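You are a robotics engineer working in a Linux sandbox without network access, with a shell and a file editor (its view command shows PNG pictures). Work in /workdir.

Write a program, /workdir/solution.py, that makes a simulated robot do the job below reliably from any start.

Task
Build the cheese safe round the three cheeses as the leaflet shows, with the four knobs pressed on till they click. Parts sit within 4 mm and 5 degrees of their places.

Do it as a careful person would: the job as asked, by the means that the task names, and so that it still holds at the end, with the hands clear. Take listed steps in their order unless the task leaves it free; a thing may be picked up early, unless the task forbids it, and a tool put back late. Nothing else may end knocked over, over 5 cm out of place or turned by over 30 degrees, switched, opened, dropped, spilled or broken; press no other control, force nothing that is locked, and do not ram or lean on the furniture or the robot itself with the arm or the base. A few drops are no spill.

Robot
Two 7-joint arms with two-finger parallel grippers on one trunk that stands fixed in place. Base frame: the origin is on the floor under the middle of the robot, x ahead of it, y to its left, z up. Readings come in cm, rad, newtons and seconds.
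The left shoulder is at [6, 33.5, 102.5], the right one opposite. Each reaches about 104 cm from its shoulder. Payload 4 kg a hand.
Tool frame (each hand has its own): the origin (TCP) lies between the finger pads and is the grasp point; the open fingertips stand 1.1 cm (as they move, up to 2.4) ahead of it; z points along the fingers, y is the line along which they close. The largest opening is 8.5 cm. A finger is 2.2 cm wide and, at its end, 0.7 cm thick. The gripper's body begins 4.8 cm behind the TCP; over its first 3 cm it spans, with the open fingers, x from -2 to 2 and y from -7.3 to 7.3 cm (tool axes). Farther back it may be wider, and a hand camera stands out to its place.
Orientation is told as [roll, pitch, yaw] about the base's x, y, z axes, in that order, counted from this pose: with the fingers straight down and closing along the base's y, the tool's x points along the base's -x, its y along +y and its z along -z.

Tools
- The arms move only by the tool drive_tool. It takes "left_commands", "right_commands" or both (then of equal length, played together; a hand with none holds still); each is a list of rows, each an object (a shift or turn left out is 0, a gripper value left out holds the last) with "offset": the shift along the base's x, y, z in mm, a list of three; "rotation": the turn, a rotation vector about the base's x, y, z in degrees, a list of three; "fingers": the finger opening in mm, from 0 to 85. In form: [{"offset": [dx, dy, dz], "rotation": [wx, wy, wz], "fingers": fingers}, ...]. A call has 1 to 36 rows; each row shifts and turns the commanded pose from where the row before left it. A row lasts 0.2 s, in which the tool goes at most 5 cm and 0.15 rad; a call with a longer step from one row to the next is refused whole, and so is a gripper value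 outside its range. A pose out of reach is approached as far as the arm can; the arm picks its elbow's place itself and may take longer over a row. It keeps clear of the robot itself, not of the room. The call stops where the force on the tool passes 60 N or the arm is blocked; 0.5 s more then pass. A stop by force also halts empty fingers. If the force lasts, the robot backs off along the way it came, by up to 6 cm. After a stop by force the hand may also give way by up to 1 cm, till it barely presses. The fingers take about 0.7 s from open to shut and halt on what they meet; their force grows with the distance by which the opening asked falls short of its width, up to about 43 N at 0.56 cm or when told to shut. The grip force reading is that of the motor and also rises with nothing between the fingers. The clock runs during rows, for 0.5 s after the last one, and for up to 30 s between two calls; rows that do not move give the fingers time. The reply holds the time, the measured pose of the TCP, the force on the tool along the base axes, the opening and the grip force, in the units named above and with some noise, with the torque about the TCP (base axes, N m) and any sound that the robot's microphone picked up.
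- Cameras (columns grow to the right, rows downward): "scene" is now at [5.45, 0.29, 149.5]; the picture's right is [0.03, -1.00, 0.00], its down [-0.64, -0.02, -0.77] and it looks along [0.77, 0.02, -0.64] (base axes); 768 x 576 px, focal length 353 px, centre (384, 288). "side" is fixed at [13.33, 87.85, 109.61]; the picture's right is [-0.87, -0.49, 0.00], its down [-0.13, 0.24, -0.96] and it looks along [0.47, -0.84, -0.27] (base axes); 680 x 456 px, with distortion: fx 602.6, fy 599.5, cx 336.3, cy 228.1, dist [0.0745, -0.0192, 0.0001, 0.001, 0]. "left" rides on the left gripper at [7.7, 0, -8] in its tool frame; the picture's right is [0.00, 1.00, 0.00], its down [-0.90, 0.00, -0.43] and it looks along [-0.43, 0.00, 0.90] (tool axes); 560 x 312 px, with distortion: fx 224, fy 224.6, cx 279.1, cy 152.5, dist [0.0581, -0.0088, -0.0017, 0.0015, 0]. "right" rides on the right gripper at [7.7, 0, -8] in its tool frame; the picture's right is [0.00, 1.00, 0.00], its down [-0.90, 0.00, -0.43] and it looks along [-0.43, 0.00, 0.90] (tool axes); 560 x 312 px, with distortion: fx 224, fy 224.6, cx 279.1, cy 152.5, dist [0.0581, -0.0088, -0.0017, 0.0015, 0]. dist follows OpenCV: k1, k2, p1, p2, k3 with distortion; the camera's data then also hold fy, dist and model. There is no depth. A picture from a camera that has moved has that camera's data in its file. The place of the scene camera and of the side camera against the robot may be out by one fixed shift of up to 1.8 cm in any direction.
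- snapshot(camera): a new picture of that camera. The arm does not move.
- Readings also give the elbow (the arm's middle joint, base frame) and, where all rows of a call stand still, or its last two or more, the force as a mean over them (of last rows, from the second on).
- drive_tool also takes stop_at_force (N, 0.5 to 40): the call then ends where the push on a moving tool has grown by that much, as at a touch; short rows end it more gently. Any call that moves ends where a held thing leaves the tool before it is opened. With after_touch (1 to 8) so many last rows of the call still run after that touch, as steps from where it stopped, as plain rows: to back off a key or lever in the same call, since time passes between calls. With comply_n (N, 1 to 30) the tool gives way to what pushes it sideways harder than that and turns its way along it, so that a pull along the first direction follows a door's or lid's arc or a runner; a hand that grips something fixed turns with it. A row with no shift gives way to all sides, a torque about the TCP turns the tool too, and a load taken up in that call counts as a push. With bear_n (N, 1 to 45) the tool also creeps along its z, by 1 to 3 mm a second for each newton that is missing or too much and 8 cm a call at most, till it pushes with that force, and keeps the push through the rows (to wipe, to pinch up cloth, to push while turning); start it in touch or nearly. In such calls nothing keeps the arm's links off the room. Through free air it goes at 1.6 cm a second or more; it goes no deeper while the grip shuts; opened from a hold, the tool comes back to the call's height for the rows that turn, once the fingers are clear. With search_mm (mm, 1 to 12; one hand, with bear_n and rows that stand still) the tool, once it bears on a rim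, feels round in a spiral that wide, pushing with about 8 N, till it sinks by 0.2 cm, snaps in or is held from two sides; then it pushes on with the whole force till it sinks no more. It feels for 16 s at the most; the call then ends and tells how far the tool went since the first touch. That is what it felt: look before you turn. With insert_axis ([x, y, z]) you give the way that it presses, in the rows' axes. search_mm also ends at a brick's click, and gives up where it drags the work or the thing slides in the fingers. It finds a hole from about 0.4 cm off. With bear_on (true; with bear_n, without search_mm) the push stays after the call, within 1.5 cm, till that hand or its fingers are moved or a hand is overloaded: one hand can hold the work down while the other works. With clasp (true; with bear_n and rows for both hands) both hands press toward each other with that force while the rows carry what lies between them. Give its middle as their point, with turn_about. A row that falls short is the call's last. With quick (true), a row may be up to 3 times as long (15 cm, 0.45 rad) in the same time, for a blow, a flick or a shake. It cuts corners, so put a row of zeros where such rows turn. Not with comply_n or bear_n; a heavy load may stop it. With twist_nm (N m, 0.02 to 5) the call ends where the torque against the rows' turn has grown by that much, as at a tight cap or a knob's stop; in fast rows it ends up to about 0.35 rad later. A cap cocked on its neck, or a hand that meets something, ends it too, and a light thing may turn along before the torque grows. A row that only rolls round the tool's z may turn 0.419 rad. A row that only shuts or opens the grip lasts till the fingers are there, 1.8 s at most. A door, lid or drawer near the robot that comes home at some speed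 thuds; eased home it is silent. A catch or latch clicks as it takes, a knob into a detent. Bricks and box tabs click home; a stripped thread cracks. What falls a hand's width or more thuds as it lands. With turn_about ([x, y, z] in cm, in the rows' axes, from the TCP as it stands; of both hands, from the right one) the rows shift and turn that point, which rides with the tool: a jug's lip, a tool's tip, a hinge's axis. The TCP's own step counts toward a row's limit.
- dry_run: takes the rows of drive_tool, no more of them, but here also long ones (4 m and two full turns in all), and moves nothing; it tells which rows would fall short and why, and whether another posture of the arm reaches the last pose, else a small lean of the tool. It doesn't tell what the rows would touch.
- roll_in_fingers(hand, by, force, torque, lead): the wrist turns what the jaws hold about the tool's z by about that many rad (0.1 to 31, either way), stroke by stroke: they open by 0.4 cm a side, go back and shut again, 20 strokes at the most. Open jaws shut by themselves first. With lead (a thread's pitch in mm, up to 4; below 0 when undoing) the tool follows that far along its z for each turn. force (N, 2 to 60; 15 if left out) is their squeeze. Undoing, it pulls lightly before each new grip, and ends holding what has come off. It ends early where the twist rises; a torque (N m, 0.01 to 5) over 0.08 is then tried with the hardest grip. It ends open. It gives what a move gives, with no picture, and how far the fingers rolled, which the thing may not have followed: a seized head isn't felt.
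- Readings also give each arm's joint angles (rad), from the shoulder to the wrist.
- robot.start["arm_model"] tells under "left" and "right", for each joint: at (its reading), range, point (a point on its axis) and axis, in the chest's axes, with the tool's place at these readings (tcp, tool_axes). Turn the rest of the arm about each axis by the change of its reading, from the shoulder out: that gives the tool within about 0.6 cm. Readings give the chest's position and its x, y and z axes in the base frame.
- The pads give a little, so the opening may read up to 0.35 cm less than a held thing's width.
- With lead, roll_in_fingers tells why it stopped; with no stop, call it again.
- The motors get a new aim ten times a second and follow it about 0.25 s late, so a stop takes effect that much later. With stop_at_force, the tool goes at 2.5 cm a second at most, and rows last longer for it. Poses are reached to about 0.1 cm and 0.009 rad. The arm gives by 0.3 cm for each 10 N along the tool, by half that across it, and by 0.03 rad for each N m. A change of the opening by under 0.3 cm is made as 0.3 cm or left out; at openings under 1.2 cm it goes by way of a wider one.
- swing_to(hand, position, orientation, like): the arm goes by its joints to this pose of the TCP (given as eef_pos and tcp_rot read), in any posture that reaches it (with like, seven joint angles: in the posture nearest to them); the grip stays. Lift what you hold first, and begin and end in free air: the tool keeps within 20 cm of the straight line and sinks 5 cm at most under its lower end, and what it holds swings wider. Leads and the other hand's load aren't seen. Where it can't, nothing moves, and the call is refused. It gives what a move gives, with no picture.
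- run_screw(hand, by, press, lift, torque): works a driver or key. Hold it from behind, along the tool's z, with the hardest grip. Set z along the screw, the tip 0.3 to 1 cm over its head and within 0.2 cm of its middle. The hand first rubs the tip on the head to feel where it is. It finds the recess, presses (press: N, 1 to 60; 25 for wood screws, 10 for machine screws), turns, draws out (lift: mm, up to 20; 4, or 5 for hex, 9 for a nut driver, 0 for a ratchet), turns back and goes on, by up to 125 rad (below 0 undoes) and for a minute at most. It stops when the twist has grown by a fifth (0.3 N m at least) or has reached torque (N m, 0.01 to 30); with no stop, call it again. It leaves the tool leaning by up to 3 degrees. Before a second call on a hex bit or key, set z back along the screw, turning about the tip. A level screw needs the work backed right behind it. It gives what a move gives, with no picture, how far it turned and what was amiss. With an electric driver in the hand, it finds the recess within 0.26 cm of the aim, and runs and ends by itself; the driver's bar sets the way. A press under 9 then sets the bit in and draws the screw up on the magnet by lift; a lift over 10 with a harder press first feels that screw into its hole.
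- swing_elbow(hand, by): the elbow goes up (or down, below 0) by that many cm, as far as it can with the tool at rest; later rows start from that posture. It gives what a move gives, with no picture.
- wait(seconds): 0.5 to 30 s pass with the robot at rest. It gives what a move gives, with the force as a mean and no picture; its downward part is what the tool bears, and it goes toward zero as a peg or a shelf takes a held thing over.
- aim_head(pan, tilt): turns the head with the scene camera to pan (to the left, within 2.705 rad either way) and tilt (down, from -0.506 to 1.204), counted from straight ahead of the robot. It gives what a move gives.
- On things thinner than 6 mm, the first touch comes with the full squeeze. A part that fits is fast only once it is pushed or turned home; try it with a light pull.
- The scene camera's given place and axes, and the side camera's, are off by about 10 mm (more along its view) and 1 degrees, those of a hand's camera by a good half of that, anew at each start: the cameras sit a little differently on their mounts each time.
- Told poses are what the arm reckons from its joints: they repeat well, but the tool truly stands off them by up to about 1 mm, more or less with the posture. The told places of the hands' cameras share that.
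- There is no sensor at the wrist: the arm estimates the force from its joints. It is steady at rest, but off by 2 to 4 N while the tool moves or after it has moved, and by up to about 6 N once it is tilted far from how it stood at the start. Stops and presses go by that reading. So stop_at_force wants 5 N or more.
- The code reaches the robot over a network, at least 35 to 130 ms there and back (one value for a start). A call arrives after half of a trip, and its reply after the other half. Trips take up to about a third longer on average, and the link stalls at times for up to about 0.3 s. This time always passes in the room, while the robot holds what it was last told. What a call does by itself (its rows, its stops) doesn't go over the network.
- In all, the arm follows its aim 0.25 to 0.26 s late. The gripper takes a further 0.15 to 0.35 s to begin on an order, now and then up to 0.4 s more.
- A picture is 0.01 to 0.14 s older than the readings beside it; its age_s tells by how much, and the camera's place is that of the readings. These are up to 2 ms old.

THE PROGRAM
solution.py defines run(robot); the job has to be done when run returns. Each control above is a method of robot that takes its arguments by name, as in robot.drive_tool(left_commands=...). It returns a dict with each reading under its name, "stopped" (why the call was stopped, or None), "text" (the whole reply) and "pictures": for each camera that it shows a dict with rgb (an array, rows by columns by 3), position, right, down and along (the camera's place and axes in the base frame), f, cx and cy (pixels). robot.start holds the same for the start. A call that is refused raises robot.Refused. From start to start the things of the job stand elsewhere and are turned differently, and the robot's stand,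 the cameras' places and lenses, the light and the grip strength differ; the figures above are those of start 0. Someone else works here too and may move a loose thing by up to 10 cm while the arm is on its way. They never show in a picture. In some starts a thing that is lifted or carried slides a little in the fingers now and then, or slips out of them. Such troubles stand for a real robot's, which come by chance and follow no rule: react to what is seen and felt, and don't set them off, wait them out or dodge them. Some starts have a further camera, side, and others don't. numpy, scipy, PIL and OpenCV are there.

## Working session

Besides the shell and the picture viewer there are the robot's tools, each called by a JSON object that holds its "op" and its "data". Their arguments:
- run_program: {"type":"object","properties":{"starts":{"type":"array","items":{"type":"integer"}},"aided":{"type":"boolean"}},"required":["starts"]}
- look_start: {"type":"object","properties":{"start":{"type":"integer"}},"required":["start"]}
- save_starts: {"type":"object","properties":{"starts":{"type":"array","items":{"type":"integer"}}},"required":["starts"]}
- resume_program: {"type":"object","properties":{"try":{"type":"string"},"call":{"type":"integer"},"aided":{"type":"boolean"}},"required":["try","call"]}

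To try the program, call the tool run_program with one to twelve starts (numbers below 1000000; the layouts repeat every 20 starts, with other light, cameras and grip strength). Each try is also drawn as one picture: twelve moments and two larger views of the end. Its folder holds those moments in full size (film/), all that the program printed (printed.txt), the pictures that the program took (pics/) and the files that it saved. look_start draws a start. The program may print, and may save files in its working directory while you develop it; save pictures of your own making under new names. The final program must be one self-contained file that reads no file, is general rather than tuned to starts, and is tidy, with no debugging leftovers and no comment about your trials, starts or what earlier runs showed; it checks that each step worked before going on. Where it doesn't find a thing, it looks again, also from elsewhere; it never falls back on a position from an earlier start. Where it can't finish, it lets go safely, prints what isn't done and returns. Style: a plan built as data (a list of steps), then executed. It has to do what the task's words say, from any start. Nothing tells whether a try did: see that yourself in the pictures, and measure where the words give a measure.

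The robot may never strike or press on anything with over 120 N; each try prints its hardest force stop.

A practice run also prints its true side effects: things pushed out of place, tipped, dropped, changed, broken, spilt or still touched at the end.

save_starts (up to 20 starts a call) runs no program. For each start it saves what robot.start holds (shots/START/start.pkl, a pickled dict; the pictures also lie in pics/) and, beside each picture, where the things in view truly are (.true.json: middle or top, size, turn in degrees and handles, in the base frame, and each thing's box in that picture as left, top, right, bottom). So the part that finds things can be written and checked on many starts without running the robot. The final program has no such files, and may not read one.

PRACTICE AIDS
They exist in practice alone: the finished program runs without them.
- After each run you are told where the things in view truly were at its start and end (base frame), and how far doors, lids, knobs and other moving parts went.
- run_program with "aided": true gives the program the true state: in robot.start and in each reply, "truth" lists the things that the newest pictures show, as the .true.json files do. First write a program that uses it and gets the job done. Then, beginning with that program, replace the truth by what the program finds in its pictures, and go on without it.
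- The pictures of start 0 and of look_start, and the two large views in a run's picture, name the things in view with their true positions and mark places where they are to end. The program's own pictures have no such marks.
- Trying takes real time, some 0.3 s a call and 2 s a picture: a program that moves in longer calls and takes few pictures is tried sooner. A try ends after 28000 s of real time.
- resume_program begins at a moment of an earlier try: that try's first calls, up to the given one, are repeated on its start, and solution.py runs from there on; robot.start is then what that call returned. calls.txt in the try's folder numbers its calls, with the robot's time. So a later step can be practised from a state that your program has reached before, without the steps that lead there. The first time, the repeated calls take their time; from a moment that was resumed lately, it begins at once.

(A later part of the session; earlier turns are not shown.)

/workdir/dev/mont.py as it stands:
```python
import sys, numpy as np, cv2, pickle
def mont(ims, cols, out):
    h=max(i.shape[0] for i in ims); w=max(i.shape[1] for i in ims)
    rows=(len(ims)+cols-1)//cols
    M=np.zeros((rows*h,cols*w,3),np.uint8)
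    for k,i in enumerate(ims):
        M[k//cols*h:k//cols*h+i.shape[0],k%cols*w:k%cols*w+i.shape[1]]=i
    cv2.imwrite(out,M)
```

```bash
cd /workdir && sed -n 300,600p dev/src/f_job.py; cat dev/hooks.py; cat dev/build.py
```

```text
        part, kind, arm, tool = grasp.part, grasp.part.kind, self.arms[grasp.part.kind.hand], grasp.tool
        over = shift(z=kind.reach_over + 0.6) @ tool
        arm.go(over)
        arm.settle(over, (0, 0, 2), 0.08)
        if arm.feel([tool], 12, 0.4):
            part.barred += (heading_of(tool),)
            raise Trouble(f"the fingers met something on their way to the {kind.name}")
        views = [earlier, arm.view().among(self.bodies([part]))]
        seen = best_fit(views, kind.shape, [part.pose], kind.doubt * (0.6, 0.6, 2.5, 1, 1, 0.6), kind.handle(part.pose))
        part.pose = seen.pose
        if seen.support < SEEN or np.linalg.norm((grasp.tool - tool)[:3, 3]) > 0.8:
            raise Trouble(f"the {kind.name} is not between the fingers")
        arm.settle(grasp.tool, (0, 0, 2), 0.06)

    def pick(self, name):
        grasp, view = self.approach(name)
        kind, arm = grasp.part.kind, self.arms[grasp.part.kind.hand]
        self.straddle(grasp, view)
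        if not (arm.take_softly(kind.width, kind.soft) if kind.soft else arm.take(kind.width)):
            arm.fingers(kind.width + kind.play)
            raise Trouble(f"the fingers missed the {kind.name}")
        self.loose.remove(grasp.part)
        self.held = grasp
        grasp.in_hand = shift(*apply(inverse(arm.pose), grasp.tool[:3, 3]) * (1, 0, 1)) @ inverse(grasp.grip)
        arm.go(shift(z=max(kind.stands, 1)) @ arm.pose, 0.8)

    def see_held(self, view, kind, in_hand):
        """The held part's pose in the tool's frame, as the view shows it; it may have slid."""
        tool = self.arms[kind.hand].pose
        pivot = tool @ shift(z=pad_reach(kind.width) - kind.bite)
        depth, drops = (0, (0,)) if kind.soft else (0.12, (0, 0.3, 0.6, 1.0))
        spread = [0.2, 0.04, depth, 0.3, 1.0 * (kind.period > 0), 0.3 * (kind.period > 0)]
        tries = [fit([view], kind.shape, shift(z=-drop) @ tool @ shift(along) @ in_hand, spread, pivot)
                 for drop in drops for along in (0, 0.35, -0.35)]
        tries[0].support += 0.04
        return inverse(tool) @ best(tries).pose if best(tries).support > 0.3 else in_hand

    def line_up(self, grasp):
        """Carries the part to the safe, and measures both in one picture."""
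        kind, arm = grasp.part.kind, self.arms[grasp.part.kind.hand]
        sure = apart(arm.pose, self.floor @ grasp.seat @ grasp.grip) < 1
        for radius in (0, 0, 3, 14, 14):
            entry = shift(z=kind.entry) @ self.floor @ grasp.seat @ grasp.grip
            toward, sideways, up = kind.glance
            side = min((1, -1), key=lambda s: apart(entry @ shift(y=s * sideways), shift(*arm.shoulder)))
            stand = hand_pose(entry[:3, 3], heading_of(entry)) @ shift(toward, side * sideways, -up)
            stand = shift(*(stand - entry)[:3, 3]) @ entry
            height = self.carry_height(inverse(grasp.in_hand))
            low = stand[2, 3] < height - 2
            arm.travel(arm.within_reach(at_level(stand, max(height, stand[2, 3])) if not (sure and low) else stand), height)
            view = arm.view()
            grasp.in_hand = self.see_held(view, kind, grasp.in_hand)
            before = self.floor
            seen = self.see_safe(view.among([(kind.shape, arm.pose @ grasp.in_hand)]), radius)
            if seen and (sure or not low) and apart(before, self.floor) < 0.8:
                return
            sure = seen and apart(before, self.floor) < 0.8
        raise Trouble("the safe is not where it was seen")

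    def lower(self, grasp, seated):
        """Lowers the held part till it is seated, and tells whether it got there."""
        kind, arm = grasp.part.kind, self.arms[grasp.part.kind.hand]
        over = shift(z=kind.entry + 0.5) @ seated
        arm.go(at_level(over, max(arm.pose[2, 3], over[2, 3])))
        arm.go(over, 1.5)
        arm.settle(over, grasp.in_hand[:3, 3])
        for _ in range(3):
            if arm.pose[2, 3] > seated[2, 3] + kind.entry - 0.35 and kind.entry > 1:
                arm.feel([shift(z=kind.entry - 0.6) @ seated], 7, 0.1)
                if arm.pose[2, 3] > seated[2, 3] + kind.entry - 0.35:
                    break
            arm.feel([shift(z=-0.1) @ seated], 8, 0.3 if kind.entry > 3 else 0.15)
            if arm.pose[2, 3] < seated[2, 3] + 0.3:
                return True
        arm.go(at_level(arm.pose, over[2, 3] + 0.5), 1)
        return False

    def put_in(self, grasp):
        for dx, dy in ((0, 0), (0, 0), (0.12, 0), (-0.12, 0), (0, 0.12), (0, -0.12)):
            self.line_up(grasp)
            if self.lower(grasp, self.floor @ grasp.seat @ inverse(grasp.in_hand) @ shift(dx, dy)):
                return
        raise Trouble(f"the {grasp.part.kind.name} would not go in")

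    def let_go(self, grasp):
        kind, arm = grasp.part.kind, self.arms[grasp.part.kind.hand]
        self.held = None
        arm.fingers(kind.width + 0.8)
        arm.go(shift(z=kind.reach_over + 1) @ arm.pose, 1.5)

    def inspect(self, name):
        """Makes sure that a built part sits on its seat. If it doesn't, it counts as loose again."""
        part = self.built[name]
        kind, arm = part.kind, self.use(part.kind.hand)
        top = apply(self.floor @ part.pose, (0, 0, kind.shape.height))
        arm.go(arm.within_reach(at_level(arm.pose, max(arm.pose[2, 3] + 3, CLEAR + 2))))
        arm.fingers(WIDE)
        views = []
        for view in itertools.chain([arm.view()], self.views_of(arm, top, 22)):
            self.see_safe(view, 1) or self.see_safe(view, 14)
            place = self.floor @ part.pose
            views.append(view.among(self.bodies([part]) + [(FLOOR.shape, self.floor)]))
            found = self.see_part(views[-1], Part(kind, place, place[2, 3]))
            if found and kind.sits(place, found[0].pose):
                return
        del self.built[name]
        starts = [seen.pose for seen in found] + [shift(z=z) @ place for z in np.arange(0, kind.entry + 0.5, 0.5)]
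        seen = best_fit(views, kind.shape, starts, kind.doubt * (1, 1, 3, 1, 1, 1))
        if seen.support > SEEN:
            self.loose.append(Part(kind, seen.pose, seen.pose[2, 3]))
        raise Trouble(f"the {name} is not on its seat")

    def build_in(self, name):
        """Puts a part on its seat unless it is there already, and checks it."""
        if name not in self.built:
            if self.held is None:
                self.pick(name)
            grasp = self.held
            self.clicks_before = self.link.clicks
            self.put_in(grasp)
            self.built[name] = Part(grasp.part.kind, grasp.seat)
            self.let_go(grasp)
        self.inspect(name)

    def fasten(self, name):
        self.build_in(name)
        if self.link.clicks == self.clicks_before:
            self.press_home(self.built[name])
            self.inspect(name)

    def press_home(self, knob):
        """Presses a knob with the shut fingertips till it clicks."""
        arm = self.arms[KNOB.hand]
        top = apply(self.floor @ knob.pose, (0, 0, KNOB.shape.height))
        touches = [hand_pose(top, yaw_of(self.floor), lean) @ shift(z=-pad_reach(0)) for lean in LEANS]
        touch = next((pose for pose in touches if arm.slack(shift(z=3) @ pose) > 0.5), touches[-1])
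        arm.travel(shift(z=3) @ touch, touch[2, 3] + 3)
        arm.fingers(0)
        arm.go(shift(z=0.6) @ touch, 1.5)
        arm.settle(shift(z=0.6) @ touch, (0, 0, pad_reach(0)), 0.08)
        rest = arm.reading("force")[2]
        for _ in range(25):
            drift = (touch - arm.pose)[:2, 3]
            arm.drive([{"offset": [*(3 * drift), -1.5]}] * 2)
            if self.link.clicks > self.clicks_before or arm.reading("force")[2] - rest > 38 or arm.pose[2, 3] < touch[2, 3] - 0.7:
                break
        for _ in range(25):
            if arm.pose[2, 3] > touch[2, 3] + 0.3:
                break
            drift = (touch - arm.pose)[:2, 3]
            arm.drive([{"offset": [*(2 * drift), 2.5]}] * 3)
        arm.rise(touch[2, 3] + 3)
        if self.link.clicks == self.clicks_before:
            raise Trouble("the knob did not click")

    def note_slip(self, grasp, arm):
        """A part that slipped out is first sought on its seat, if it was over that, or else where it came from."""
        self.held = None
        if apart(arm.pose @ grasp.in_hand, self.floor @ grasp.seat) < 1:
            self.built[grasp.name] = Part(grasp.part.kind, grasp.seat)
        else:
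            self.loose.append(grasp.part)

    def recover(self):
        """Brings the empty hands up, ready for another go."""
        for arm in self.arms.values():
            if not arm.grip:
                if self.held and self.held.part.kind.hand == arm.side:
                    self.note_slip(self.held, arm)
                arm.fingers(min(WIDE, arm.reading("width") + 0.4))
                arm.rise(CLEAR + 3)
                arm.fingers(WIDE)

    def give_up(self):
        """Puts a held part back where it was taken from, and takes the hands clear."""
        self.recover()
        if self.held:
            grasp, arm = self.held, self.arms[self.held.part.kind.hand]
            place, height = grasp.part.pose @ inverse(grasp.in_hand), self.carry_height(inverse(grasp.in_hand))
            arm.travel(arm.within_reach(at_level(place, height)), height)
            self.lower(grasp, place)
            self.let_go(grasp)
        self.use(None)


def aligned(pose, like, period):
    """Of the poses that look the same, the one turned most nearly like another."""
    off = yaw_of(pose) - yaw_of(like)
    return pose @ turn(z=(wrap(off, period) if period else 0) - off)


@dataclass(frozen=True)
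class Step:
    what: str
    action: callable
    arguments: tuple = ()


def seat(kind, x, y, z, yaw=0.0):
    return kind, shift(x, y, z) @ turn(z=yaw)


def each(verb, action, *names):
    return [Step(f"{verb} the {name}", action, (name,)) for name in names]


POST_FOOT = FLOOR_HEIGHT - TENON
ROOF_FOOT = POST_FOOT + POST_TOP
KNOB_FOOT = ROOF_FOOT + ROOF_THICKNESS + 0.1

# Where the leaflet shows each part, in the floor's frame.
SEATS = {"back left post": seat(POST, 7.2, 7.2, POST_FOOT, 0),
         "back right post": seat(POST, 7.2, -7.2, POST_FOOT, -90),
         "front left post": seat(POST, -7.2, 7.2, POST_FOOT, 90),
         "front right post": seat(POST, -7.2, -7.2, POST_FOOT, 180),
         "camembert": seat(CAMEMBERT, 2.4, 2.8, FLOOR_HEIGHT),
         "blue cheese wedge": seat(WEDGE, 2.4, -3.4, FLOOR_HEIGHT),
         "gouda block": seat(GOUDA, -3.4, 0, FLOOR_HEIGHT, -90),
         "left panel": seat(PANEL, 0, 7.2, FLOOR_HEIGHT, 90),
         "back panel": seat(PANEL, 7.2, 0, FLOOR_HEIGHT),
         "right panel": seat(PANEL, 0, -7.2, FLOOR_HEIGHT, 90),
         "roof": seat(ROOF, 0, 0, ROOF_FOOT),
         "door": seat(DOOR, -7.2, 0, FLOOR_HEIGHT),
         "back left knob": seat(KNOB, 7.8, 7.8, KNOB_FOOT),
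         "back right knob": seat(KNOB, 7.8, -7.8, KNOB_FOOT),
         "front left knob": seat(KNOB, -7.8, 7.8, KNOB_FOOT),
         "front right knob": seat(KNOB, -7.8, -7.8, KNOB_FOOT)}

PLAN = [
    Step("move the arms aside", Job.get_ready),
    Step("find the floor", Job.find_floor),
    Step("bring the floor within reach", Job.draw_floor_near),
    Step("calibrate the left camera", Job.calibrate_camera, ("left",)),
    Step("calibrate the right camera", Job.calibrate_camera, ("right",)),
    Step("find the posts, panels, door and knobs", Job.take_stock, ("right",)),
    *each("stand", Job.build_in, "back left post", "back right post", "front left post", "front right post"),
    Step("find the cheeses and the roof", Job.take_stock, ("left",)),
    *each("set down", Job.build_in, "camembert", "blue cheese wedge", "gouda block"),
    *each("check", Job.build_in, "camembert", "blue cheese wedge"),
    *each("slide in", Job.build_in, "left panel", "back panel", "right panel"),
    *each("put on", Job.build_in, "roof"),
    *each("slide in", Job.build_in, "door"),
    *each("press on", Job.fasten, "back left knob", "back right knob", "front left knob", "front right knob"),
    Step("take the hands clear", Job.use, (None,)),
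]


def carry_out(job, step):
    """Tries a step till it works. Returns the last trouble if it never does."""
    last = None
    for _ in range(ATTEMPTS):
        try:
            if last:
                job.recover()
            step.action(job, *step.arguments)
            return None
        except Trouble as trouble:
            last = trouble
    return last


def run(robot):
    job = Job(robot)
    for number, step in enumerate(PLAN):
        trouble = carry_out(job, step)
        if trouble:
            carry_out(job, Step("let go safely", Job.give_up))
            print(f"Stopped: {trouble}. Not done: " + "; ".join(s.what for s in PLAN[number:]))
            return
    print("The cheese safe is built.")


# ======== development hooks (not part of the final program)
import pickle, time, traceback, functools, inspect as _insp
_LOG=open('log.txt','w'); _SN=[]; _ST={'n':0,'step':'','truth':None,'job':None,'t0':time.time()}
np.set_printoptions(precision=2,suppress=True,linewidth=200)
def log(*a): print(*a,file=_LOG,flush=True)
def ps(T): return '(%.2f %.2f %.2f y%.1f t%.1f)'%(*T[:3,3],yaw_of(T),tilt_of(T))
def six(T): return '[%.2f %.2f %.2f | %.1f %.1f %.1f]'%(*T[:3,3],*rotation_vector(T))
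_call=Link.call
def _c(self,tool,**a):
    r=_call(self,tool,**a); _ST['n']+=1
    if 'truth' in r: _ST['truth']=r['truth']
    for h,sg in(('left',1),('right',-1)): _ST['el'+h]=max(_ST.get('el'+h,0),sg*r[h+'_elbow'][1])
    extra={k:v for k,v in r.items() if k not in self.robot.start and 'allow a turn' not in k and 'mean force' not in k and k!='truth'}
    h=a.get('hand') or ('left' if 'left_commands' in a else 'right')
    rows=a.get(h+'_commands',[])
    if r['stopped'] or extra or tool=='swing_elbow' or (tool=='drive_tool' and 'click' in _ST['step'] and r[h+'_force'][2]>6) or 'stop_at_force' in a or 'bear_n' in a or 0:
        log('    #%d'%_ST['n'],'t%.0f'%r['clock'],h[0],{k:v for k,v in a.items() if 'commands' not in k} or rows[0].get('fingers',''),r[h+'_eef_pos'],'F',r[h+'_force'],'w',r[h+'_width'],r[h+'_grip_force'],str(r['stopped'] or '')[:150],str(extra or '')[:260])
    return r
Link.call=_c
def _p(self,camera):
    self.call('wait',seconds=0.5); r=self.robot.snapshot(camera=camera); _ST['n']+=1
    p=r['pictures'][camera]; q=dict(p); job=_ST['job']
    q.update(cam=camera,name=_ST['step'],truth=r.get('truth'),last={k:v for k,v in self.readings.items() if k not in('pictures','truth','text')},
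             mount=job.arms[camera].mount if camera in job.arms else None,floor=job.floor,call=_ST['n'],
             loose=[(x.kind.name,x.pose) for x in job.loose],built=[(x.kind.name,x.pose) for x in job.built.values()])
    _SN.append(q); _ST['pic']=len(_SN)-1
    if r.get('truth'): _ST['truth']=r['truth']
    return p
Link.picture=_p
_fit=fit
def fit(*a,**k):
    s=_fit(*a,**k); _ST.setdefault('fits',[]).append(s); return s
def _wrap(cls,name,after):
    f=getattr(cls,name)
    @functools.wraps(f)
    def g(self,*a,**k):
        _ST['fits']=[]; r=f(self,*a,**k); after(self,r,*a,**k); return r
    setattr(cls,name,g)
def _sup(): return ' '.join('%.2f'%s.support for s in sorted(_ST['fits'],key=lambda s:-s.support)[:5])
def _tr(name): return [(t['centre'],t['yaw'],t['tilt']) for t in (_ST['truth'] or []) if name in t['name']]
def _caller(): return [f.function for f in _insp.stack(0) if f.function in('recognise','approach','inspect','straddle','seek')][:1]
_wrap(Job,'recognise',lambda s,r,view,kind,*a,**k: log('  p%d'%_ST['pic'],'recognise',kind.name,['%.0f,%.0f:%.2f'%(*x.pose[:2,3],x.support) for x in r]))
_wrap(Job,'take_stock',lambda s,r,side: log('  stock',[x.kind.name+ps(x.kind.handle(x.pose))[:-6] for x in s.loose if x.kind.hand==side]))
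def _part(s,r,view,part):
    c=_caller()
    if c==['approach']: log('  p%d'%_ST['pic'],'near',part.kind.name,*([six(inverse(part.kind.handle(part.pose))@part.kind.handle(r[0].pose)),'%.2f'%r[0].support,ps(r[0].pose)] if r else ['NONE',_sup()]))
    if c==['inspect']: log('  p%d'%_ST['pic'],'inspect',*([six(inverse(part.kind.handle(part.pose))@part.kind.handle(r[0].pose)),'%.2f'%r[0].support] if r else ['NONE',_sup()]))
_wrap(Job,'see_part',_part)
_bf=best_fit
def best_fit(views,shape,poses,*a):
    r=_bf(views,shape,poses,*a)
    if len(views)>1: log('  p%d'%_ST['pic'],'twoview',six(inverse(a[1])@r.pose@inverse(poses[0])@a[1] if a[1:] else inverse(poses[0])@r.pose),'%.2f'%r.support,ps(r.pose))
    return r
_wrap(Job,'see_safe',lambda s,r,*a,**k: log('  p%d'%_ST['pic'],'safe',bool(r),ps(s.floor),_sup(),_tr('floor')))
def _held(s,r,view,kind,ih,*a,**k):
    _SN[-1]['held']=(kind.name,ih,r); log('  p%d'%_ST['pic'],'held',six(inverse(ih)@r),'%.2f'%_ST['fits'][0].support,'%.2f'%max(x.support for x in _ST['fits']))
_wrap(Job,'see_held',_held)
_wrap(Job,'choose',lambda s,r,*a: log('  choose',ps(r.part.pose),'pick h%.0f lean %.0f pitch %.0f -> h%.0f cost %.1f'%(heading_of(r.tool),tilt_of(r.grip),r.pitch,heading_of(s.floor@r.seat@r.grip),r.cost)))
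def _slip(s,r,g,arm):
    log('  SLIP',g.name,'tool',ps(arm.pose),'picked',ps(g.part.pose)); s.link.picture(arm.side); log('  TRUTH',_tr(g.part.kind.name))
_wrap(Job,'note_slip',_slip)
_wrap(Job,'hints',lambda s,r,*a: log('  p%d'%_ST['pic'],'hints',[x[:2,3].round(0).tolist() for x in r[:8]]))
_sq=Arm.squeeze
def _q(self,o):
    f=_sq(self,o); log('    squeeze #%d %.3f -> w %.2f F %.1f'%(_ST['n'],o,self.reading('width'),f),self.reading('eef_pos')); return f
Arm.squeeze=_q
_set=Arm.settle
def _s(self,goal,point,*a):
    n=_ST['n']; _set(self,goal,point,*a); _ST['n']-n>4 and log('    settle',_ST['n']-n,(apply(self.pose,point)-apply(goal,point)),'J',np.round(self.reading('joint angles'),1))
Arm.settle=_s
_cal=calibrate
def calibrate(*a):
    r=_cal(*a); log('  calibrate',six(r[0]),ps(r[1]),'%.3f'%r[2]); return r
_init=Job.__init__
_STATES=[]
def _i(self,robot):
    st=_ST.get('resume')
    if st: robot.start['arm_model']=st['model']
    _init(self,robot); _ST['job']=self
    if st:
        K={k.name:k for k in PARTS}; _ST['n']=st['n']; self.floor=st['floor']
        self.loose=[Part(K[n],T) for n,T in st['loose']]; self.built={n:Part(SEATS[n][0],T) for n,T in st['built'].items()}
        self.loose=[p for p in self.loose if p.kind.name not in _ST.get('forget',())]
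        for h in self.arms: self.arms[h].mount=st['mount'][h]
        PLAN[:]=PLAN[[s.what for s in PLAN].index(st['what']):]
Job.__init__=_i
def _step(st):
    def act(job,*a):
        _STATES.append(dict(what=st.what,n=_ST['n'],floor=job.floor,loose=[(x.kind.name,x.pose) for x in job.loose],built={n:x.pose for n,x in job.built.items()},mount={h:a.mount for h,a in job.arms.items()},model=job.link.robot.start['arm_model']))
        _ST['step']=st.what; log('== %s  (call %d, %.0f s real)'%(st.what,_ST['n'],time.time()-_ST['t0']))
        try: return getattr(Job,st.action.__name__)(job,*a)
        except Trouble as e: log('  TROUBLE',repr(e)); raise
    return Step(st.what,act,st.arguments)
PLAN=[_step(s) for s in PLAN]
_run=run
def run(robot):
    try: _run(robot)
    except Exception as e: log(traceback.format_exc()); print('EXC',repr(e),_ST['step'])
    finally: pickle.dump(_SN,open('snaps.pkl','wb')); pickle.dump(_STATES,open('states.pkl','wb')); log('elbows',_ST.get('elleft'),_ST.get('elright'),'calls',_ST['n'],'real %.0f'%(time.time()-_ST['t0']))
"""build.py [final] [resume RUN STEP] [extra.py ...]"""
import glob,sys,pickle,base64
args=sys.argv[1:]
s='\n\n'.join(open(f).read().strip('\n')+'\n' for f in sorted(glob.glob('/workdir/dev/src/*.py')))
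if 'final' not in args:
    s+=open('/workdir/dev/hooks.py').read()
    if 'resume' in args:
        k=args.index('resume'); run,step=args[k+1:k+3]; del args[k:k+3]
        folder=sorted(glob.glob(f'/workdir/runs/{run}*'))[0]
        st=[x for x in pickle.load(open(folder+'/states.pkl','rb')) if step in x['what']][0]
        print(folder.split('/')[-1],'call',st['n'],st['what'])
        s+='\n_ST["resume"]=pickle.loads(__import__("base64").b64decode(%r))\n'%base64.b64encode(pickle.dumps(st))
    for f in args: s+='\n'+open(f).read()
open('/workdir/solution.py','w').write(s); compile(s,'solution.py','exec'); print(len(s.splitlines()),'lines')
```

```bash
cd /workdir && grep -H -A2 "SLIP" runs/029*/log.txt runs/030*/log.txt | cut -c1-330; cat dev/ov.py; cat dev/lg.sh; cat dev/sum.py; cat dev/lib.py
```

```text
runs/029_start4/log.txt:  SLIP back right knob tool (53.76 -32.06 91.29 y-134.8 t0.4) picked (53.76 -32.02 74.46 y-0.0 t0.0)
runs/029_start4/log.txt-  TRUTH [([66.9, 1.7, 88.9], -95.0, 0), ([55.8, -34.1, 75.4], -107.0, 0), ([53.1, -37.2, 75.4], -96.0, 0)]
runs/029_start4/log.txt-== press on the back right knob  (call 677, 587 s real)
--
runs/030_start12/log.txt:  SLIP front left knob tool (38.85 -24.94 91.20 y-89.7 t0.3) picked (38.95 -24.94 74.35 y-0.0 t0.0)
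runs/030_start12/log.txt-  TRUTH [([62.8, 12.1, 88.9], -146.0, 0), ([60.8, -3.4, 88.9], -110.0, 0), ([37.6, -24.8, 75.4], -163.0, 90)]
runs/030_start12/log.txt-== press on the front left knob  (call 688, 750 s real)
--
runs/030_start13/log.txt:  SLIP back panel tool (55.78 -29.88 87.77 y-82.9 t0.1) picked (55.78 -29.94 74.42 y7.1 t0.1)
runs/030_start13/log.txt-  TRUTH [([55.8, -29.9, 79.3], -83.0, 0), ([51.8, 5.6, 81.5], -159.0, 0), ([63.8, -28.9, 79.3], -83.0, 0)]
runs/030_start13/log.txt-== slide in the back panel  (call 453, 541 s real)
--
runs/030_start6/log.txt:  SLIP back right knob tool (40.41 -46.20 91.20 y-90.2 t0.5) picked (40.46 -46.20 74.36 y-0.0 t0.0)
runs/030_start6/log.txt-  TRUTH [([59.5, 0.9, 88.9], -66.0, 0), ([41.4, -48.0, 75.4], -86.0, 90), ([42.3, -51.0, 75.4], -70.0, 0)]
runs/030_start6/log.txt-== press on the back right knob  (call 732, 813 s real)
"""ov.py scale cols RUN:idx[:kind][:truth] ... overlays of the program's belief (taken from the NEXT picture's record) or of the truth"""
import sys; sys.path.insert(0,'/workdir/dev')
from lib import *
ims=[]; C={}
for a in sys.argv[3:]:
    f=a.split(':'); S=C.setdefault(f[0],load(f[0])); k=int(f[1]); p=S[k]; q=S[min(k+1,len(S)-1)]
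    v=View(p,p['mount'])
    items=[(n,T) for n,T in q['loose']]+[(n,q['floor']@T) for n,T in q['built']]+([('floor',q['floor'])] if q['floor'] is not None else [])
    if 'truth' in f: items=truthposes(p['truth'])
    if 'held' in p and 'truth' not in f: items.append((p['held'][0],toolpose(p)@p['held'][2]))
    if len(f)>2 and f[2]: items=[x for x in items if x[0] in f[2].split(',')]
    ims.append(overlay(v,[(SHAPES[n],T) for n,T in items],sc=float(sys.argv[1]),label=a[4:]))
mont(ims,int(sys.argv[2]),'/workdir/view/a.png')
#!/bin/bash
# lg.sh RUN [from-step] [to-step]
f=$(ls -d /workdir/runs/$1*|head -1)/log.txt
awk -v a="$2" -v b="$3" 'BEGIN{p=(a=="")} /^==/{ if(a!=""&&index($0,a))p=1; else if(b!=""&&index($0,b))p=0 } p' $f | sed -e 's/ \[(\[.*$//' -e "s/{'stop_at_force': \([0-9.]*\)}/S\1/" | cut -c1-${W:-210}
"""sum.py RUN : what is unusual in the logs"""
import sys,glob,re
for f in sorted(glob.glob(f'/workdir/runs/{sys.argv[1]}*/log.txt')):
    L=open(f).read().split('\n'); print('##',f.split('/')[-2],[l for l in L if 'calls' in l][-1:], 'swings',sum("'by'" in l for l in L),'snaps',sum('snap' in l for l in L))
    step=''; ch=[]; sq=0
    for l in L:
        out=None
        if l.startswith('=='): step=re.sub(r'(stand|set down|slide in|put on|press on) the |  \(.*','',l[3:]); sq=0
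        elif 'TROUBLE' in l or 'Error' in l or 'leant' in l or 'thud' in l: out=l
        elif 'stopped in' in l and 'changed by as much' not in l: out=l
        elif 'squeeze' in l:
            sq+=1
            if float(re.search(r'F (\S+)',l)[1])>3.3 and ' 0.000' not in l or sq==12: out=l
        elif 'NONE' in l: out=l
        elif ' near ' in l or 'twoview' in l:
            m=re.search(r'\[(.*?)\] (\S+)',l); v=[float(x) for x in m[1].replace('|','').split()]
            if max(map(abs,v[:3]))>(0.6 if 'near' in l else 0.25) or float(m[2])<0.55 or max(map(abs,v[3:]))>4: out=l
        elif ' inspect ' in l:
            m=re.search(r'\[(.*?)\] (\S+)',l); v=[float(x) for x in m[1].replace('|','').split()]
            if any(k in step for k in('camem','wedge','gouda')) and 'check' not in step: ch.append('%.2f,%.2f,%.1f(%d)'%(v[0],v[1],v[5],sq))
            if max(abs(v[0]),abs(v[1]))>(0.4 if 'panel' in step or 'door' in step else 0.22) or abs(v[2])>0.3 or float(m[2])<0.55 or max(map(abs,v[3:]))>2: out=l.split('[(')[0]
        elif ' held [' in l:
            m=re.search(r'\[(.*?)\] (.*)',l); v=[float(x) for x in m[1].replace('|','').split()]
            if max(map(abs,v[:3]))>0.3 or max(map(abs,v[3:]))>2 or max(map(float,m[2].split()))<0.45: out=l
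        elif ' safe ' in l:
            if 'False' in l or float(re.search(r'\) (\S+)',l)[1])<0.55: out=l.split('[(')[0]
        elif 'recognise' in l and '[]' in l: out=l
        elif 'TRUTH' in l or 'SLIP' in l: out=l
        if out: print('  ',step,'|',re.sub(r'\s+',' ',out)[:int(sys.argv[2]) if len(sys.argv)>2 else 170])
    print('   cheeses',*ch)
import glob, pickle, sys, os
for f in sorted(glob.glob('/workdir/dev/src/*.py')): exec(compile(open(f).read(),f,'exec'))
sys.path.insert(0,'/workdir/dev')
from mont import mont
np.set_printoptions(precision=3,suppress=True,linewidth=200)
def load(run): return pickle.load(open(sorted(glob.glob(f'/workdir/runs/{run}*/snaps.pkl'))[0],'rb'))
def TT(truth,name): return [t for t in truth if name in t['name']]
def toolpose(p):
    h=p['cam']; T=shift(*p['last'][h+'_eef_pos']); T[:3,:3]=Rotation.from_euler('xyz',p['last'][h+'_tcp_rot']).as_matrix()@np.diag([-1.,1,-1]); return T
def tpose(t,dyaw=90): return shift(*t['centre'][:2],t['foot_top_z'][0])@turn(z=t['yaw']+dyaw)
def overlay(v,items,sc=2,crop=None,pad=25,flip=True,label=None):
    im=v.image[:,:,::-1].clip(0,255).astype(np.uint8); px=[v.edges(s,T)[1] for s,T in items]; o=np.zeros(2)
    if crop:
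        a=np.concatenate(px) if sum(map(len,px)) else v.size[None]/2; c=(a.min(0)+a.max(0))/2 if crop is True or len(crop)==2 else np.array(crop[2:]); wh=(a.max(0)-a.min(0)+2*pad) if crop is True else np.array(crop[:2])
        wh=np.minimum(wh,v.size).astype(int); o=np.clip(c-wh/2,0,v.size-wh).astype(int); im=im[o[1]:o[1]+wh[1],o[0]:o[0]+wh[0]]
    im=cv2.resize(im,None,fx=sc,fy=sc,interpolation=cv2.INTER_CUBIC)
    for k,a in enumerate(px):
        for q in a: cv2.circle(im,tuple((((q-o+.5)*sc-.5)*16).astype(int).tolist()),20,[(0,255,0),(255,255,0),(255,0,255),(0,0,255)][k%4],-1,cv2.LINE_AA,4)
    if flip and v.size[1]==312: im=im[::-1,::-1].copy()
    if label is not None: cv2.putText(im,str(label),(5,18),0,.55,(0,255,255),1)
    return im
NAMES={'floor':'floor','post':'post','panel':'panel','door':'door','knob':'knob','roof':'roof','camembert':'camembert','wedge':'wedge','gouda':'gouda'}
def truthposes(T):
    out=[]
    for k in NAMES:
        for t in TT(T,k):
            P=tpose(t,0 if k in('post','wedge','gouda','camembert') else 90)
            if k=='door' and t['tilt']==3: P=P@shift(-.35)@turn(y=3)
            out.append((k,P))
    return out
SHAPES={k.name:k.shape for k in PARTS+(FLOOR,)}
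KINDS={k.name:k for k in PARTS+(FLOOR,)}
```

```bash
cd /workdir && python3 dev/ov.py 1.6 2 030_start12:92:none 030_start12:93:none 030_start6:90:none 030_start6:91:none; grep -B14 -A3 "SLIP" runs/030_start12/log.txt | cut -c1-260; grep -h "lost its part" -B3 runs/02[89]*/log.txt runs/030*/log.txt | cut -c1-330
```

```text
    #636 t833 r {'stop_at_force': 8} [60.82, -3.37, 90.6] F [2.0, -2.1, 2.8] w 2.03 40.1  
  p88 safe True (54.06 5.43 74.00 y-7.6 t0.0) 0.72 0.72 0.72 0.72 0.72 [([54.1, 5.3, 75.3], -97.0, 0)]
  p88 inspect [0.01 0.06 -0.10 | 0.0 0.0 -0.0] 0.78
    #652 t851 r  [60.81, -3.32, 92.28] F [1.1, 0.1, 15.6] w 0.0 29.6  {'heard': 'snap'}
  p89 safe True (54.04 5.43 74.00 y-7.5 t0.0) 0.74 0.74 0.74 0.74 0.74 [([54.1, 5.3, 75.3], -97.0, 0)]
  p89 inspect [0.01 -0.04 -0.07 | 0.0 0.0 -0.0] 0.75
== press on the front left knob  (call 660, 733 s real)
  choose (38.67 -24.81 74.35 y-0.0 t0.0) pick h90 lean 0 pitch 0 -> h82 cost 0.0
  p90 near knob [0.27 -0.13 -0.03 | 0.0 0.0 0.0] 0.81 (38.94 -24.94 74.32 y-0.0 t0.0)
    #668 t870 r {'stop_at_force': 12} [39.0, -24.89, 77.04] F [1.9, 0.8, 0.1] w 3.89 0.1  
  p91 twoview [0.01 0.01 0.03 | 0.0 0.0 0.0] 0.76 (38.95 -24.94 74.35 y-0.0 t0.0)
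    squeeze #675 0.000 -> w 2.03 F 40.1 [38.93, -25.0, 77.05]
    #677 t879 r  [38.83, -24.92, 91.25] F [2.1, -0.8, -2.4] w 0.0 32.5 stopped in row 5 (right hand): the held thing left the tool; the commanded pose is now the measured one {'stopped in row 5 (right hand)': 'the held thing left the tool; the commanded pose i
  TROUBLE Trouble('the right hand lost its part')
  SLIP front left knob tool (38.85 -24.94 91.20 y-89.7 t0.3) picked (38.95 -24.94 74.35 y-0.0 t0.0)
  TRUTH [([62.8, 12.1, 88.9], -146.0, 0), ([60.8, -3.4, 88.9], -110.0, 0), ([37.6, -24.8, 75.4], -163.0, 90)]
== press on the front left knob  (call 688, 750 s real)
  choose (38.95 -24.94 74.35 y-0.0 t0.0) pick h90 lean 0 pitch 0 -> h82 cost 0.0
    squeeze #235 5.225 -> w 5.29 F 0.9 [40.22, 35.7, 77.11]
    squeeze #240 5.215 -> w 5.29 F 1.2 [40.22, 35.7, 77.11]
    #245 t342 r {'seconds': 0.5} [37.61, -41.85, 107.98] F [-0.1, 1.3, -1.4] w 8.52 0.1  {'heard': 'thud'}
  TROUBLE Slipped('the left hand lost its part')
--
    self.check_grip()
    ~~~~~~~~~~~~~~~^^
  File "solution.py", line 797, in check_grip
    raise Slipped(f"the {self.side} hand lost its part")
<run_path>.Slipped: the left hand lost its part
--
  p91 twoview [0.05 0.04 0.11 | 0.0 0.0 0.0] 0.83 (53.76 -32.02 74.46 y-0.0 t0.0)
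    squeeze #664 0.000 -> w 2.08 F 26.9 [53.81, -32.05, 77.12]
    #666 t880 r  [53.75, -32.05, 91.27] F [0.5, -0.5, 1.8] w 0.0 22.1 stopped in row 5 (right hand): the held thing left the tool; the commanded pose is now the measured one {'stopped in row 5 (right hand)': 'the held thing left the tool; the commanded pose is now the measured one'}
  TROUBLE Trouble('the right hand lost its part')
--
  p91 twoview [0.01 0.01 0.03 | 0.0 0.0 0.0] 0.76 (38.95 -24.94 74.35 y-0.0 t0.0)
    squeeze #675 0.000 -> w 2.03 F 40.1 [38.93, -25.0, 77.05]
    #677 t879 r  [38.83, -24.92, 91.25] F [2.1, -0.8, -2.4] w 0.0 32.5 stopped in row 5 (right hand): the held thing left the tool; the commanded pose is now the measured one {'stopped in row 5 (right hand)': 'the held thing left the tool; the commanded pose is now the measured one'}
  TROUBLE Trouble('the right hand lost its part')
--
  p65 twoview [0.00 0.02 0.07 | 0.3 0.2 -0.0] 0.94 (55.78 -29.94 74.42 y7.1 t0.1)
    squeeze #441 0.000 -> w 0.49 F 33.2 [55.76, -29.89, 85.24]
    #442 t601 r  [55.76, -29.88, 87.77] F [0.0, 1.7, -1.7] w 0.0 27.9 stopped in row 4 (right hand): the held thing left the tool; the commanded pose is now the measured one {'stopped in row 4 (right hand)': 'the held thing left the tool; the commanded pose is now the measured one'}
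  TROUBLE Trouble('the right hand lost its part')
--
  p89 twoview [-0.01 -0.00 0.00 | 0.0 0.0 0.0] 0.84 (40.46 -46.20 74.36 y-0.0 t0.0)
    squeeze #719 0.000 -> w 2.05 F 27.8 [40.43, -46.19, 77.09]
    #721 t982 r  [40.4, -46.2, 91.2] F [0.9, -0.5, -0.5] w 0.0 21.4 stopped in row 5 (right hand): the held thing left the tool; the commanded pose is now the measured one {'stopped in row 5 (right hand)': 'the held thing left the tool; the commanded pose is now the measured one'}
  TROUBLE Trouble('the right hand lost its part')
```

View /workdir/view/a.png

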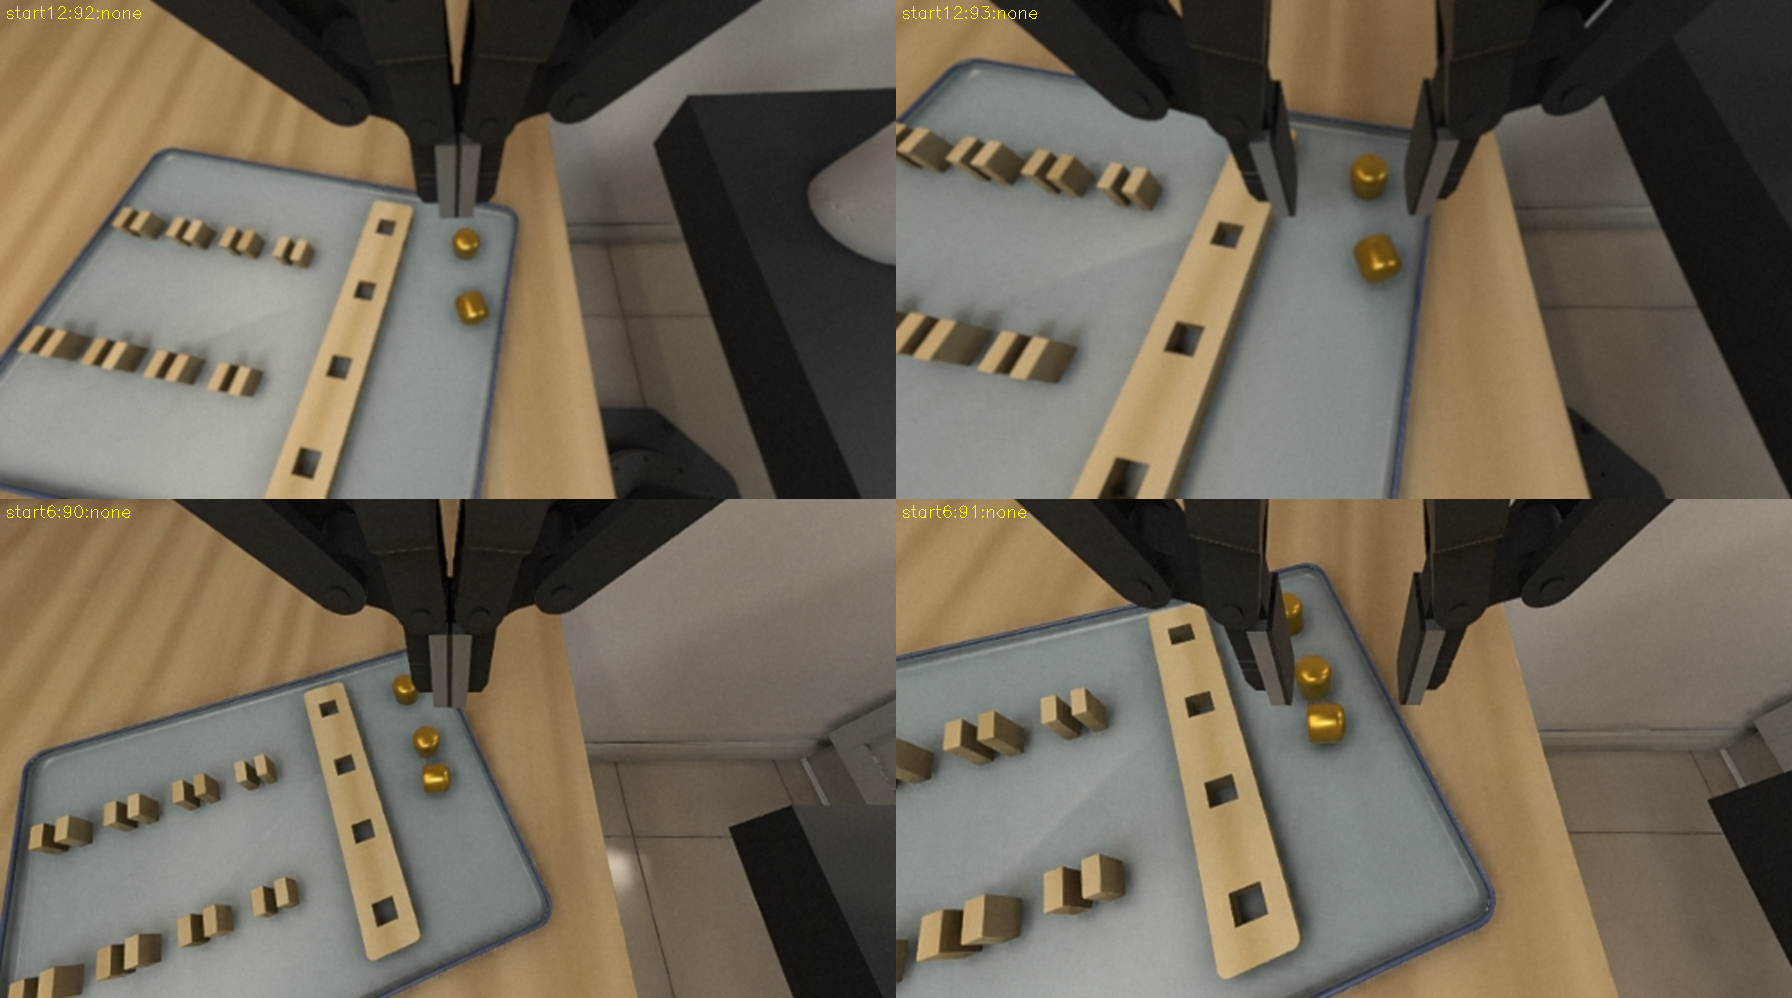

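```bash
cd /workdir && W=200 dev/lg.sh 030_start7 "back panel" "right panel" | head -40; echo ------; W=200 dev/lg.sh 030_start6 "back left post" "find the cheeses" | head -70
```

```text
== slide in the back panel  (call 443, 480 s real)
  choose (56.66 -36.08 74.41 y21.8 t0.2) pick h112 lean 5 pitch 0 -> h75 cost 1.1
    #447 t588 r {'hand': 'right', 'by': 2.7083522977383723} [56.74, -36.28, 93.45] F [-0.9, -0.3, -0.7] w 1.68 0.0  
  p62 near panel [-0.04 -0.01 0.05 | 0.0 0.0 -0.2] 0.92 (56.58 -36.09 74.46 y21.6 t0.4)
    #453 t593 r S12 [56.73, -36.23, 85.33] F [0.2, 0.6, 1.0] w 1.68 0.0  
  p63 twoview [-0.01 -0.02 -0.01 | 0.2 1.1 0.1] 0.90 (56.40 -36.16 74.46 y21.7 t1.5)
    squeeze #459 0.000 -> w 0.48 F 36.1 [56.73, -36.21, 85.38]
  p64 held [-0.02 0.61 -0.93 | 1.8 -0.0 -0.1] 0.78 0.87
  p64 safe True (58.61 -4.86 74.00 y-15.1 t0.0) 0.84 0.84 0.84 0.84 0.84
    #471 t613 r S7 [65.45, -7.06, 97.88] F [0.5, -0.3, -0.1] w 0.48 36.0  
    #472 t616 r S8 [65.54, -6.57, 94.55] F [-0.9, 0.8, 1.5] w 0.48 36.5 stopped in row 15 (right hand): the force on the tool changed by as much as was asked; the commanded pose now lies on the row's 
    #473 t621 r S8 [65.48, -6.9, 88.6] F [1.3, 3.3, 3.6] w 0.48 36.2  
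  p65 safe True (59.36 -5.59 74.00 y-15.9 t0.0) 0.46 0.46 0.46 0.46 0.45
  p65 inspect [-0.70 -1.55 0.04 | 0.0 0.0 0.4] 0.60
  p66 safe True (59.01 -6.28 74.00 y-21.9 t0.0) 0.49 0.49 0.49 0.49 0.48
  p66 inspect [-0.64 0.12 0.03 | 0.0 0.0 7.6] 0.66
  p67 safe True (58.88 -5.77 74.00 y-18.8 t0.0) 0.78 0.78 0.78 0.78 0.78
  p67 inspect [-0.76 0.08 0.03 | 0.0 0.0 4.2] 0.68
  p68 safe True (58.87 -5.81 74.00 y-18.9 t0.0) 0.79 0.79 0.79 0.79 0.79
  p68 inspect [-0.19 1.36 0.02 | 0.0 0.0 4.5] 0.63
  p68 twoview [0.06 -1.51 0.42 | -1.4 0.0 -3.5] 0.52 (65.51 -8.28 77.04 y-17.8 t1.9)
  TROUBLE Trouble('the back panel is not on its seat')
== slide in the back panel  (call 494, 532 s real)
  choose (65.51 -8.28 77.04 y-17.8 t1.9) pick h72 lean 5 pitch 0 -> h71 cost 1.0
  p69 near panel [-0.37 -1.23 0.07 | 0.0 0.0 2.7] 0.59 (65.24 -8.87 77.11 y-15.1 t2.2)
  choose (65.24 -8.87 77.11 y-15.1 t2.2) pick h75 lean 5 pitch 0 -> h71 cost 1.0
  p70 near panel [0.14 0.23 -0.04 | 0.0 0.0 0.6] 0.64 (65.19 -8.77 77.07 y-14.5 t0.9)
    #506 t664 r S12 [65.22, -9.02, 88.0] F [-0.1, -0.4, 0.8] w 1.68 0.1  
  p71 twoview [0.09 -0.04 2.53 | -0.6 -0.3 -0.1] 0.67 (65.29 -8.93 79.59 y-14.6 t0.4)
  TROUBLE Trouble('the panel is not between the fingers')
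== slide in the back panel  (call 513, 545 s real)
  choose (65.29 -8.93 79.59 y-14.6 t0.4) pick h75 lean 5 pitch 0 -> h71 cost 1.0
  p72 near panel [-0.05 -0.01 -2.52 | 0.0 0.0 -0.3] 0.70 (65.16 -8.96 77.07 y-14.8 t0.1)
    #520 t679 r S12 [65.19, -9.12, 87.93] F [-0.2, 0.7, -0.1] w 1.73 0.1  
  p73 twoview [0.01 0.01 0.69 | 0.1 0.9 0.8] 0.66 (65.04 -8.91 77.77 y-14.0 t1.0)
    squeeze #527 0.000 -> w 0.48 F 36.1 [65.14, -9.14, 88.57]
  p74 held [-0.03 0.02 0.02 | 0.0 0.1 0.2] 0.68 0.68
  p74 safe True (58.88 -5.77 74.00 y-18.9 t0.0) 0.81 0.81 0.81 0.81 0.81
    settle 6 [-0.02  0.04  0.  ] J [ 0.3  0.9 -0.2  0.8  0.1  1.5  0.8]
    #541 t700 r S7 [65.59, -8.32, 96.76] F [0.1, 0.1, -0.6] w 0.48 35.7  
------
== stand the back left post  (call 96, 165 s real)
  choose (45.54 -42.85 74.35 y16.1 t0.1) pick h106 lean 0 pitch 0 -> h98 cost 0.0
  p18 near post [-0.00 -0.04 -0.03 | 0.0 0.0 2.2] 0.86 (45.58 -42.88 74.32 y18.3 t0.1)
    #104 t169 r S12 [45.48, -42.88, 85.11] F [1.1, 0.2, -0.1] w 3.96 0.1  
  p19 twoview [0.00 0.03 0.11 | -0.2 0.0 -0.0] 0.87 (45.59 -42.89 74.43 y18.3 t0.3)
    squeeze #111 0.000 -> w 2.20 F 27.9 [45.57, -42.88, 85.2]
  p20 held [0.00 -0.05 -0.12 | 0.6 -0.1 0.1] 0.91 0.91
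  p20 safe True (52.80 -7.92 74.00 y7.9 t0.0) 0.93 0.93 0.93 0.93 0.93
  p21 held [0.02 0.04 -0.05 | 0.2 -0.0 0.0] 0.91 0.91
  p21 safe True (52.80 -7.89 74.00 y7.9 t0.0) 0.93 0.93 0.91 0.91 0.91
    #127 t196 r S7 [59.01, 0.47, 87.13] F [-1.2, -1.2, 3.9] w 2.2 27.8  
    #128 t199 r S8 [58.91, 0.41, 85.7] F [0.3, -0.1, 2.8] w 2.2 28.0  
  p22 safe True (52.78 -7.90 74.00 y7.9 t0.0) 0.93 0.93 0.93 0.93 0.93
  p22 inspect [-0.00 -0.04 -0.07 | 0.0 0.0 -0.2] 0.87
== stand the back right post  (call 134, 202 s real)
  choose (43.93 -37.84 74.28 y-71.7 t0.2) pick h18 lean 0 pitch 0 -> h8 cost 0.0
  p23 near post [0.04 -0.01 0.08 | 0.0 0.0 -0.2] 0.86 (43.94 -37.92 74.36 y-71.9 t0.1)
    #141 t217 r S12 [43.91, -37.95, 85.19] F [1.5, 2.1, 0.5] w 4.03 0.0  
  p24 twoview [-0.00 0.01 0.05 | -0.2 0.0 0.1] 0.89 (43.91 -37.93 74.41 y-71.8 t0.2)
    squeeze #147 0.000 -> w 2.20 F 27.8 [43.92, -37.95, 85.22]
  p25 held [0.02 -0.01 -0.12 | 0.6 0.1 0.1] 0.93 0.93
  p25 safe True (52.74 -7.87 74.00 y8.0 t0.0) 0.92 0.92 0.92 0.92 0.92
  p26 held [0.01 -0.02 -0.02 | -0.1 0.0 0.1] 0.93 0.93
  p26 safe True (52.71 -7.89 74.00 y8.1 t0.0) 0.88 0.88 0.88 0.88 0.88
    #158 t238 r S7 [60.92, -13.97, 86.89] F [2.3, 0.3, 0.1] w 2.2 28.2  
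    #159 t240 r S8 [60.88, -13.98, 85.81] F [1.8, 0.4, 0.8] w 2.2 28.0  
  p27 safe True (52.72 -7.87 74.00 y7.9 t0.0) 0.87 0.87 0.87 0.87 0.87
  p27 inspect [0.01 -0.04 -0.10 | 0.0 0.0 0.5] 0.85
== stand the front left post  (call 165, 230 s real)
  choose (48.78 -52.80 74.29 y17.8 t0.1) pick h-72 lean 0 pitch 0 -> h8 cost 0.2
  p28 near post [-0.02 0.11 0.04 | 0.0 0.0 -0.1] 0.87 (48.72 -52.70 74.33 y17.6 t0.1)
    #174 t263 r S12 [48.71, -52.67, 85.09] F [1.4, 1.3, 0.4] w 4.03 0.1  
  p29 twoview [-0.01 0.00 0.08 | 0.1 0.0 0.4] 0.82 (48.71 -52.69 74.41 y18.1 t0.1)
    squeeze #180 0.000 -> w 2.20 F 27.5 [48.72, -52.68, 85.11]
  p30 held [-0.03 -0.04 -1.48 | 0.1 -0.1 -0.1] 0.56 0.63
  p30 safe True (52.80 -7.89 74.00 y7.8 t0.0) 0.86 0.86 0.86 0.86 0.86
  p31 held [-0.00 0.03 -0.78 | -1.9 -0.0 0.1] 0.83 0.84
  p31 safe True (52.78 -7.89 74.00 y7.8 t0.0) 0.83 0.83 0.83 0.83 0.83
    settle 7 [ 0.01  0.05 -0.06] J [ 0.7  0.6  0.1  1.5 -0.1  1.1 -0.5]
    #199 t290 r S7 [45.02, -1.69, 89.08] F [0.2, 0.8, 1.2] w 2.2 28.2  
    #200 t293 r S8 [45.03, -1.61, 87.71] F [0.4, 0.4, 1.2] w 2.2 28.0  
  p32 safe True (52.77 -7.87 74.00 y7.9 t0.0) 0.84 0.84 0.84 0.84 0.84
  p32 inspect [0.00 0.05 -0.06 | 0.0 0.0 0.0] 0.87
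== stand the front right post  (call 206, 263 s real)
  choose (47.17 -47.81 74.40 y-70.2 t0.2) pick h20 lean 0 pitch 0 -> h-82 cost 0.3
  p33 near post [1.47 -0.06 -0.01 | 0.0 0.0 1.4] 0.52 (47.36 -48.58 74.42 y-68.8 t3.8)
  choose (47.36 -48.58 74.42 y-68.8 t3.8) pick h21 lean 0 pitch 0 -> h-82 cost 0.3
  p34 near post [0.11 -0.05 0.00 | 0.0 0.0 -1.5] 0.48 (47.58 -49.32 74.40 y-70.3 t0.2)
    #217 t316 r S12 [47.63, -49.33, 85.2] F [-0.1, 0.1, 0.7] w 4.03 0.2  
  p35 twoview [-0.26 0.00 -0.07 | 0.1 8.5 -1.2] 0.78 (47.04 -47.67 74.44 y-71.5 t8.4)
    squeeze #224 0.000 -> w 2.20 F 27.8 [47.54, -49.02, 85.15]
  p36 held [-0.04 0.11 -0.04 | 1.3 0.3 0.1] 0.94 0.94
  p36 safe True (52.80 -7.84 74.00 y8.1 t0.0) 0.88 0.88 0.88 0.88 0.88
  p37 held [0.03 0.02 -0.02 | 0.1 -0.1 -0.0] 0.92 0.92
  p37 safe True (52.75 -7.82 74.00 y8.0 t0.0) 0.87 0.87 0.87 0.87 0.87
    #240 t341 r S7 [46.77, -16.08, 86.83] F [-0.3, 0.4, 1.5] w 2.2 28.2  
    #241 t344 r S8 [46.65, -16.09, 85.8] F [0.1, 0.8, -1.1] w 2.2 28.1  
  p38 safe True (52.76 -7.85 74.00 y8.0 t0.0) 0.86 0.86 0.86 0.86 0.86
  p38 inspect [0.02 -0.03 -0.06 | 0.0 0.0 1.4] 0.80
```

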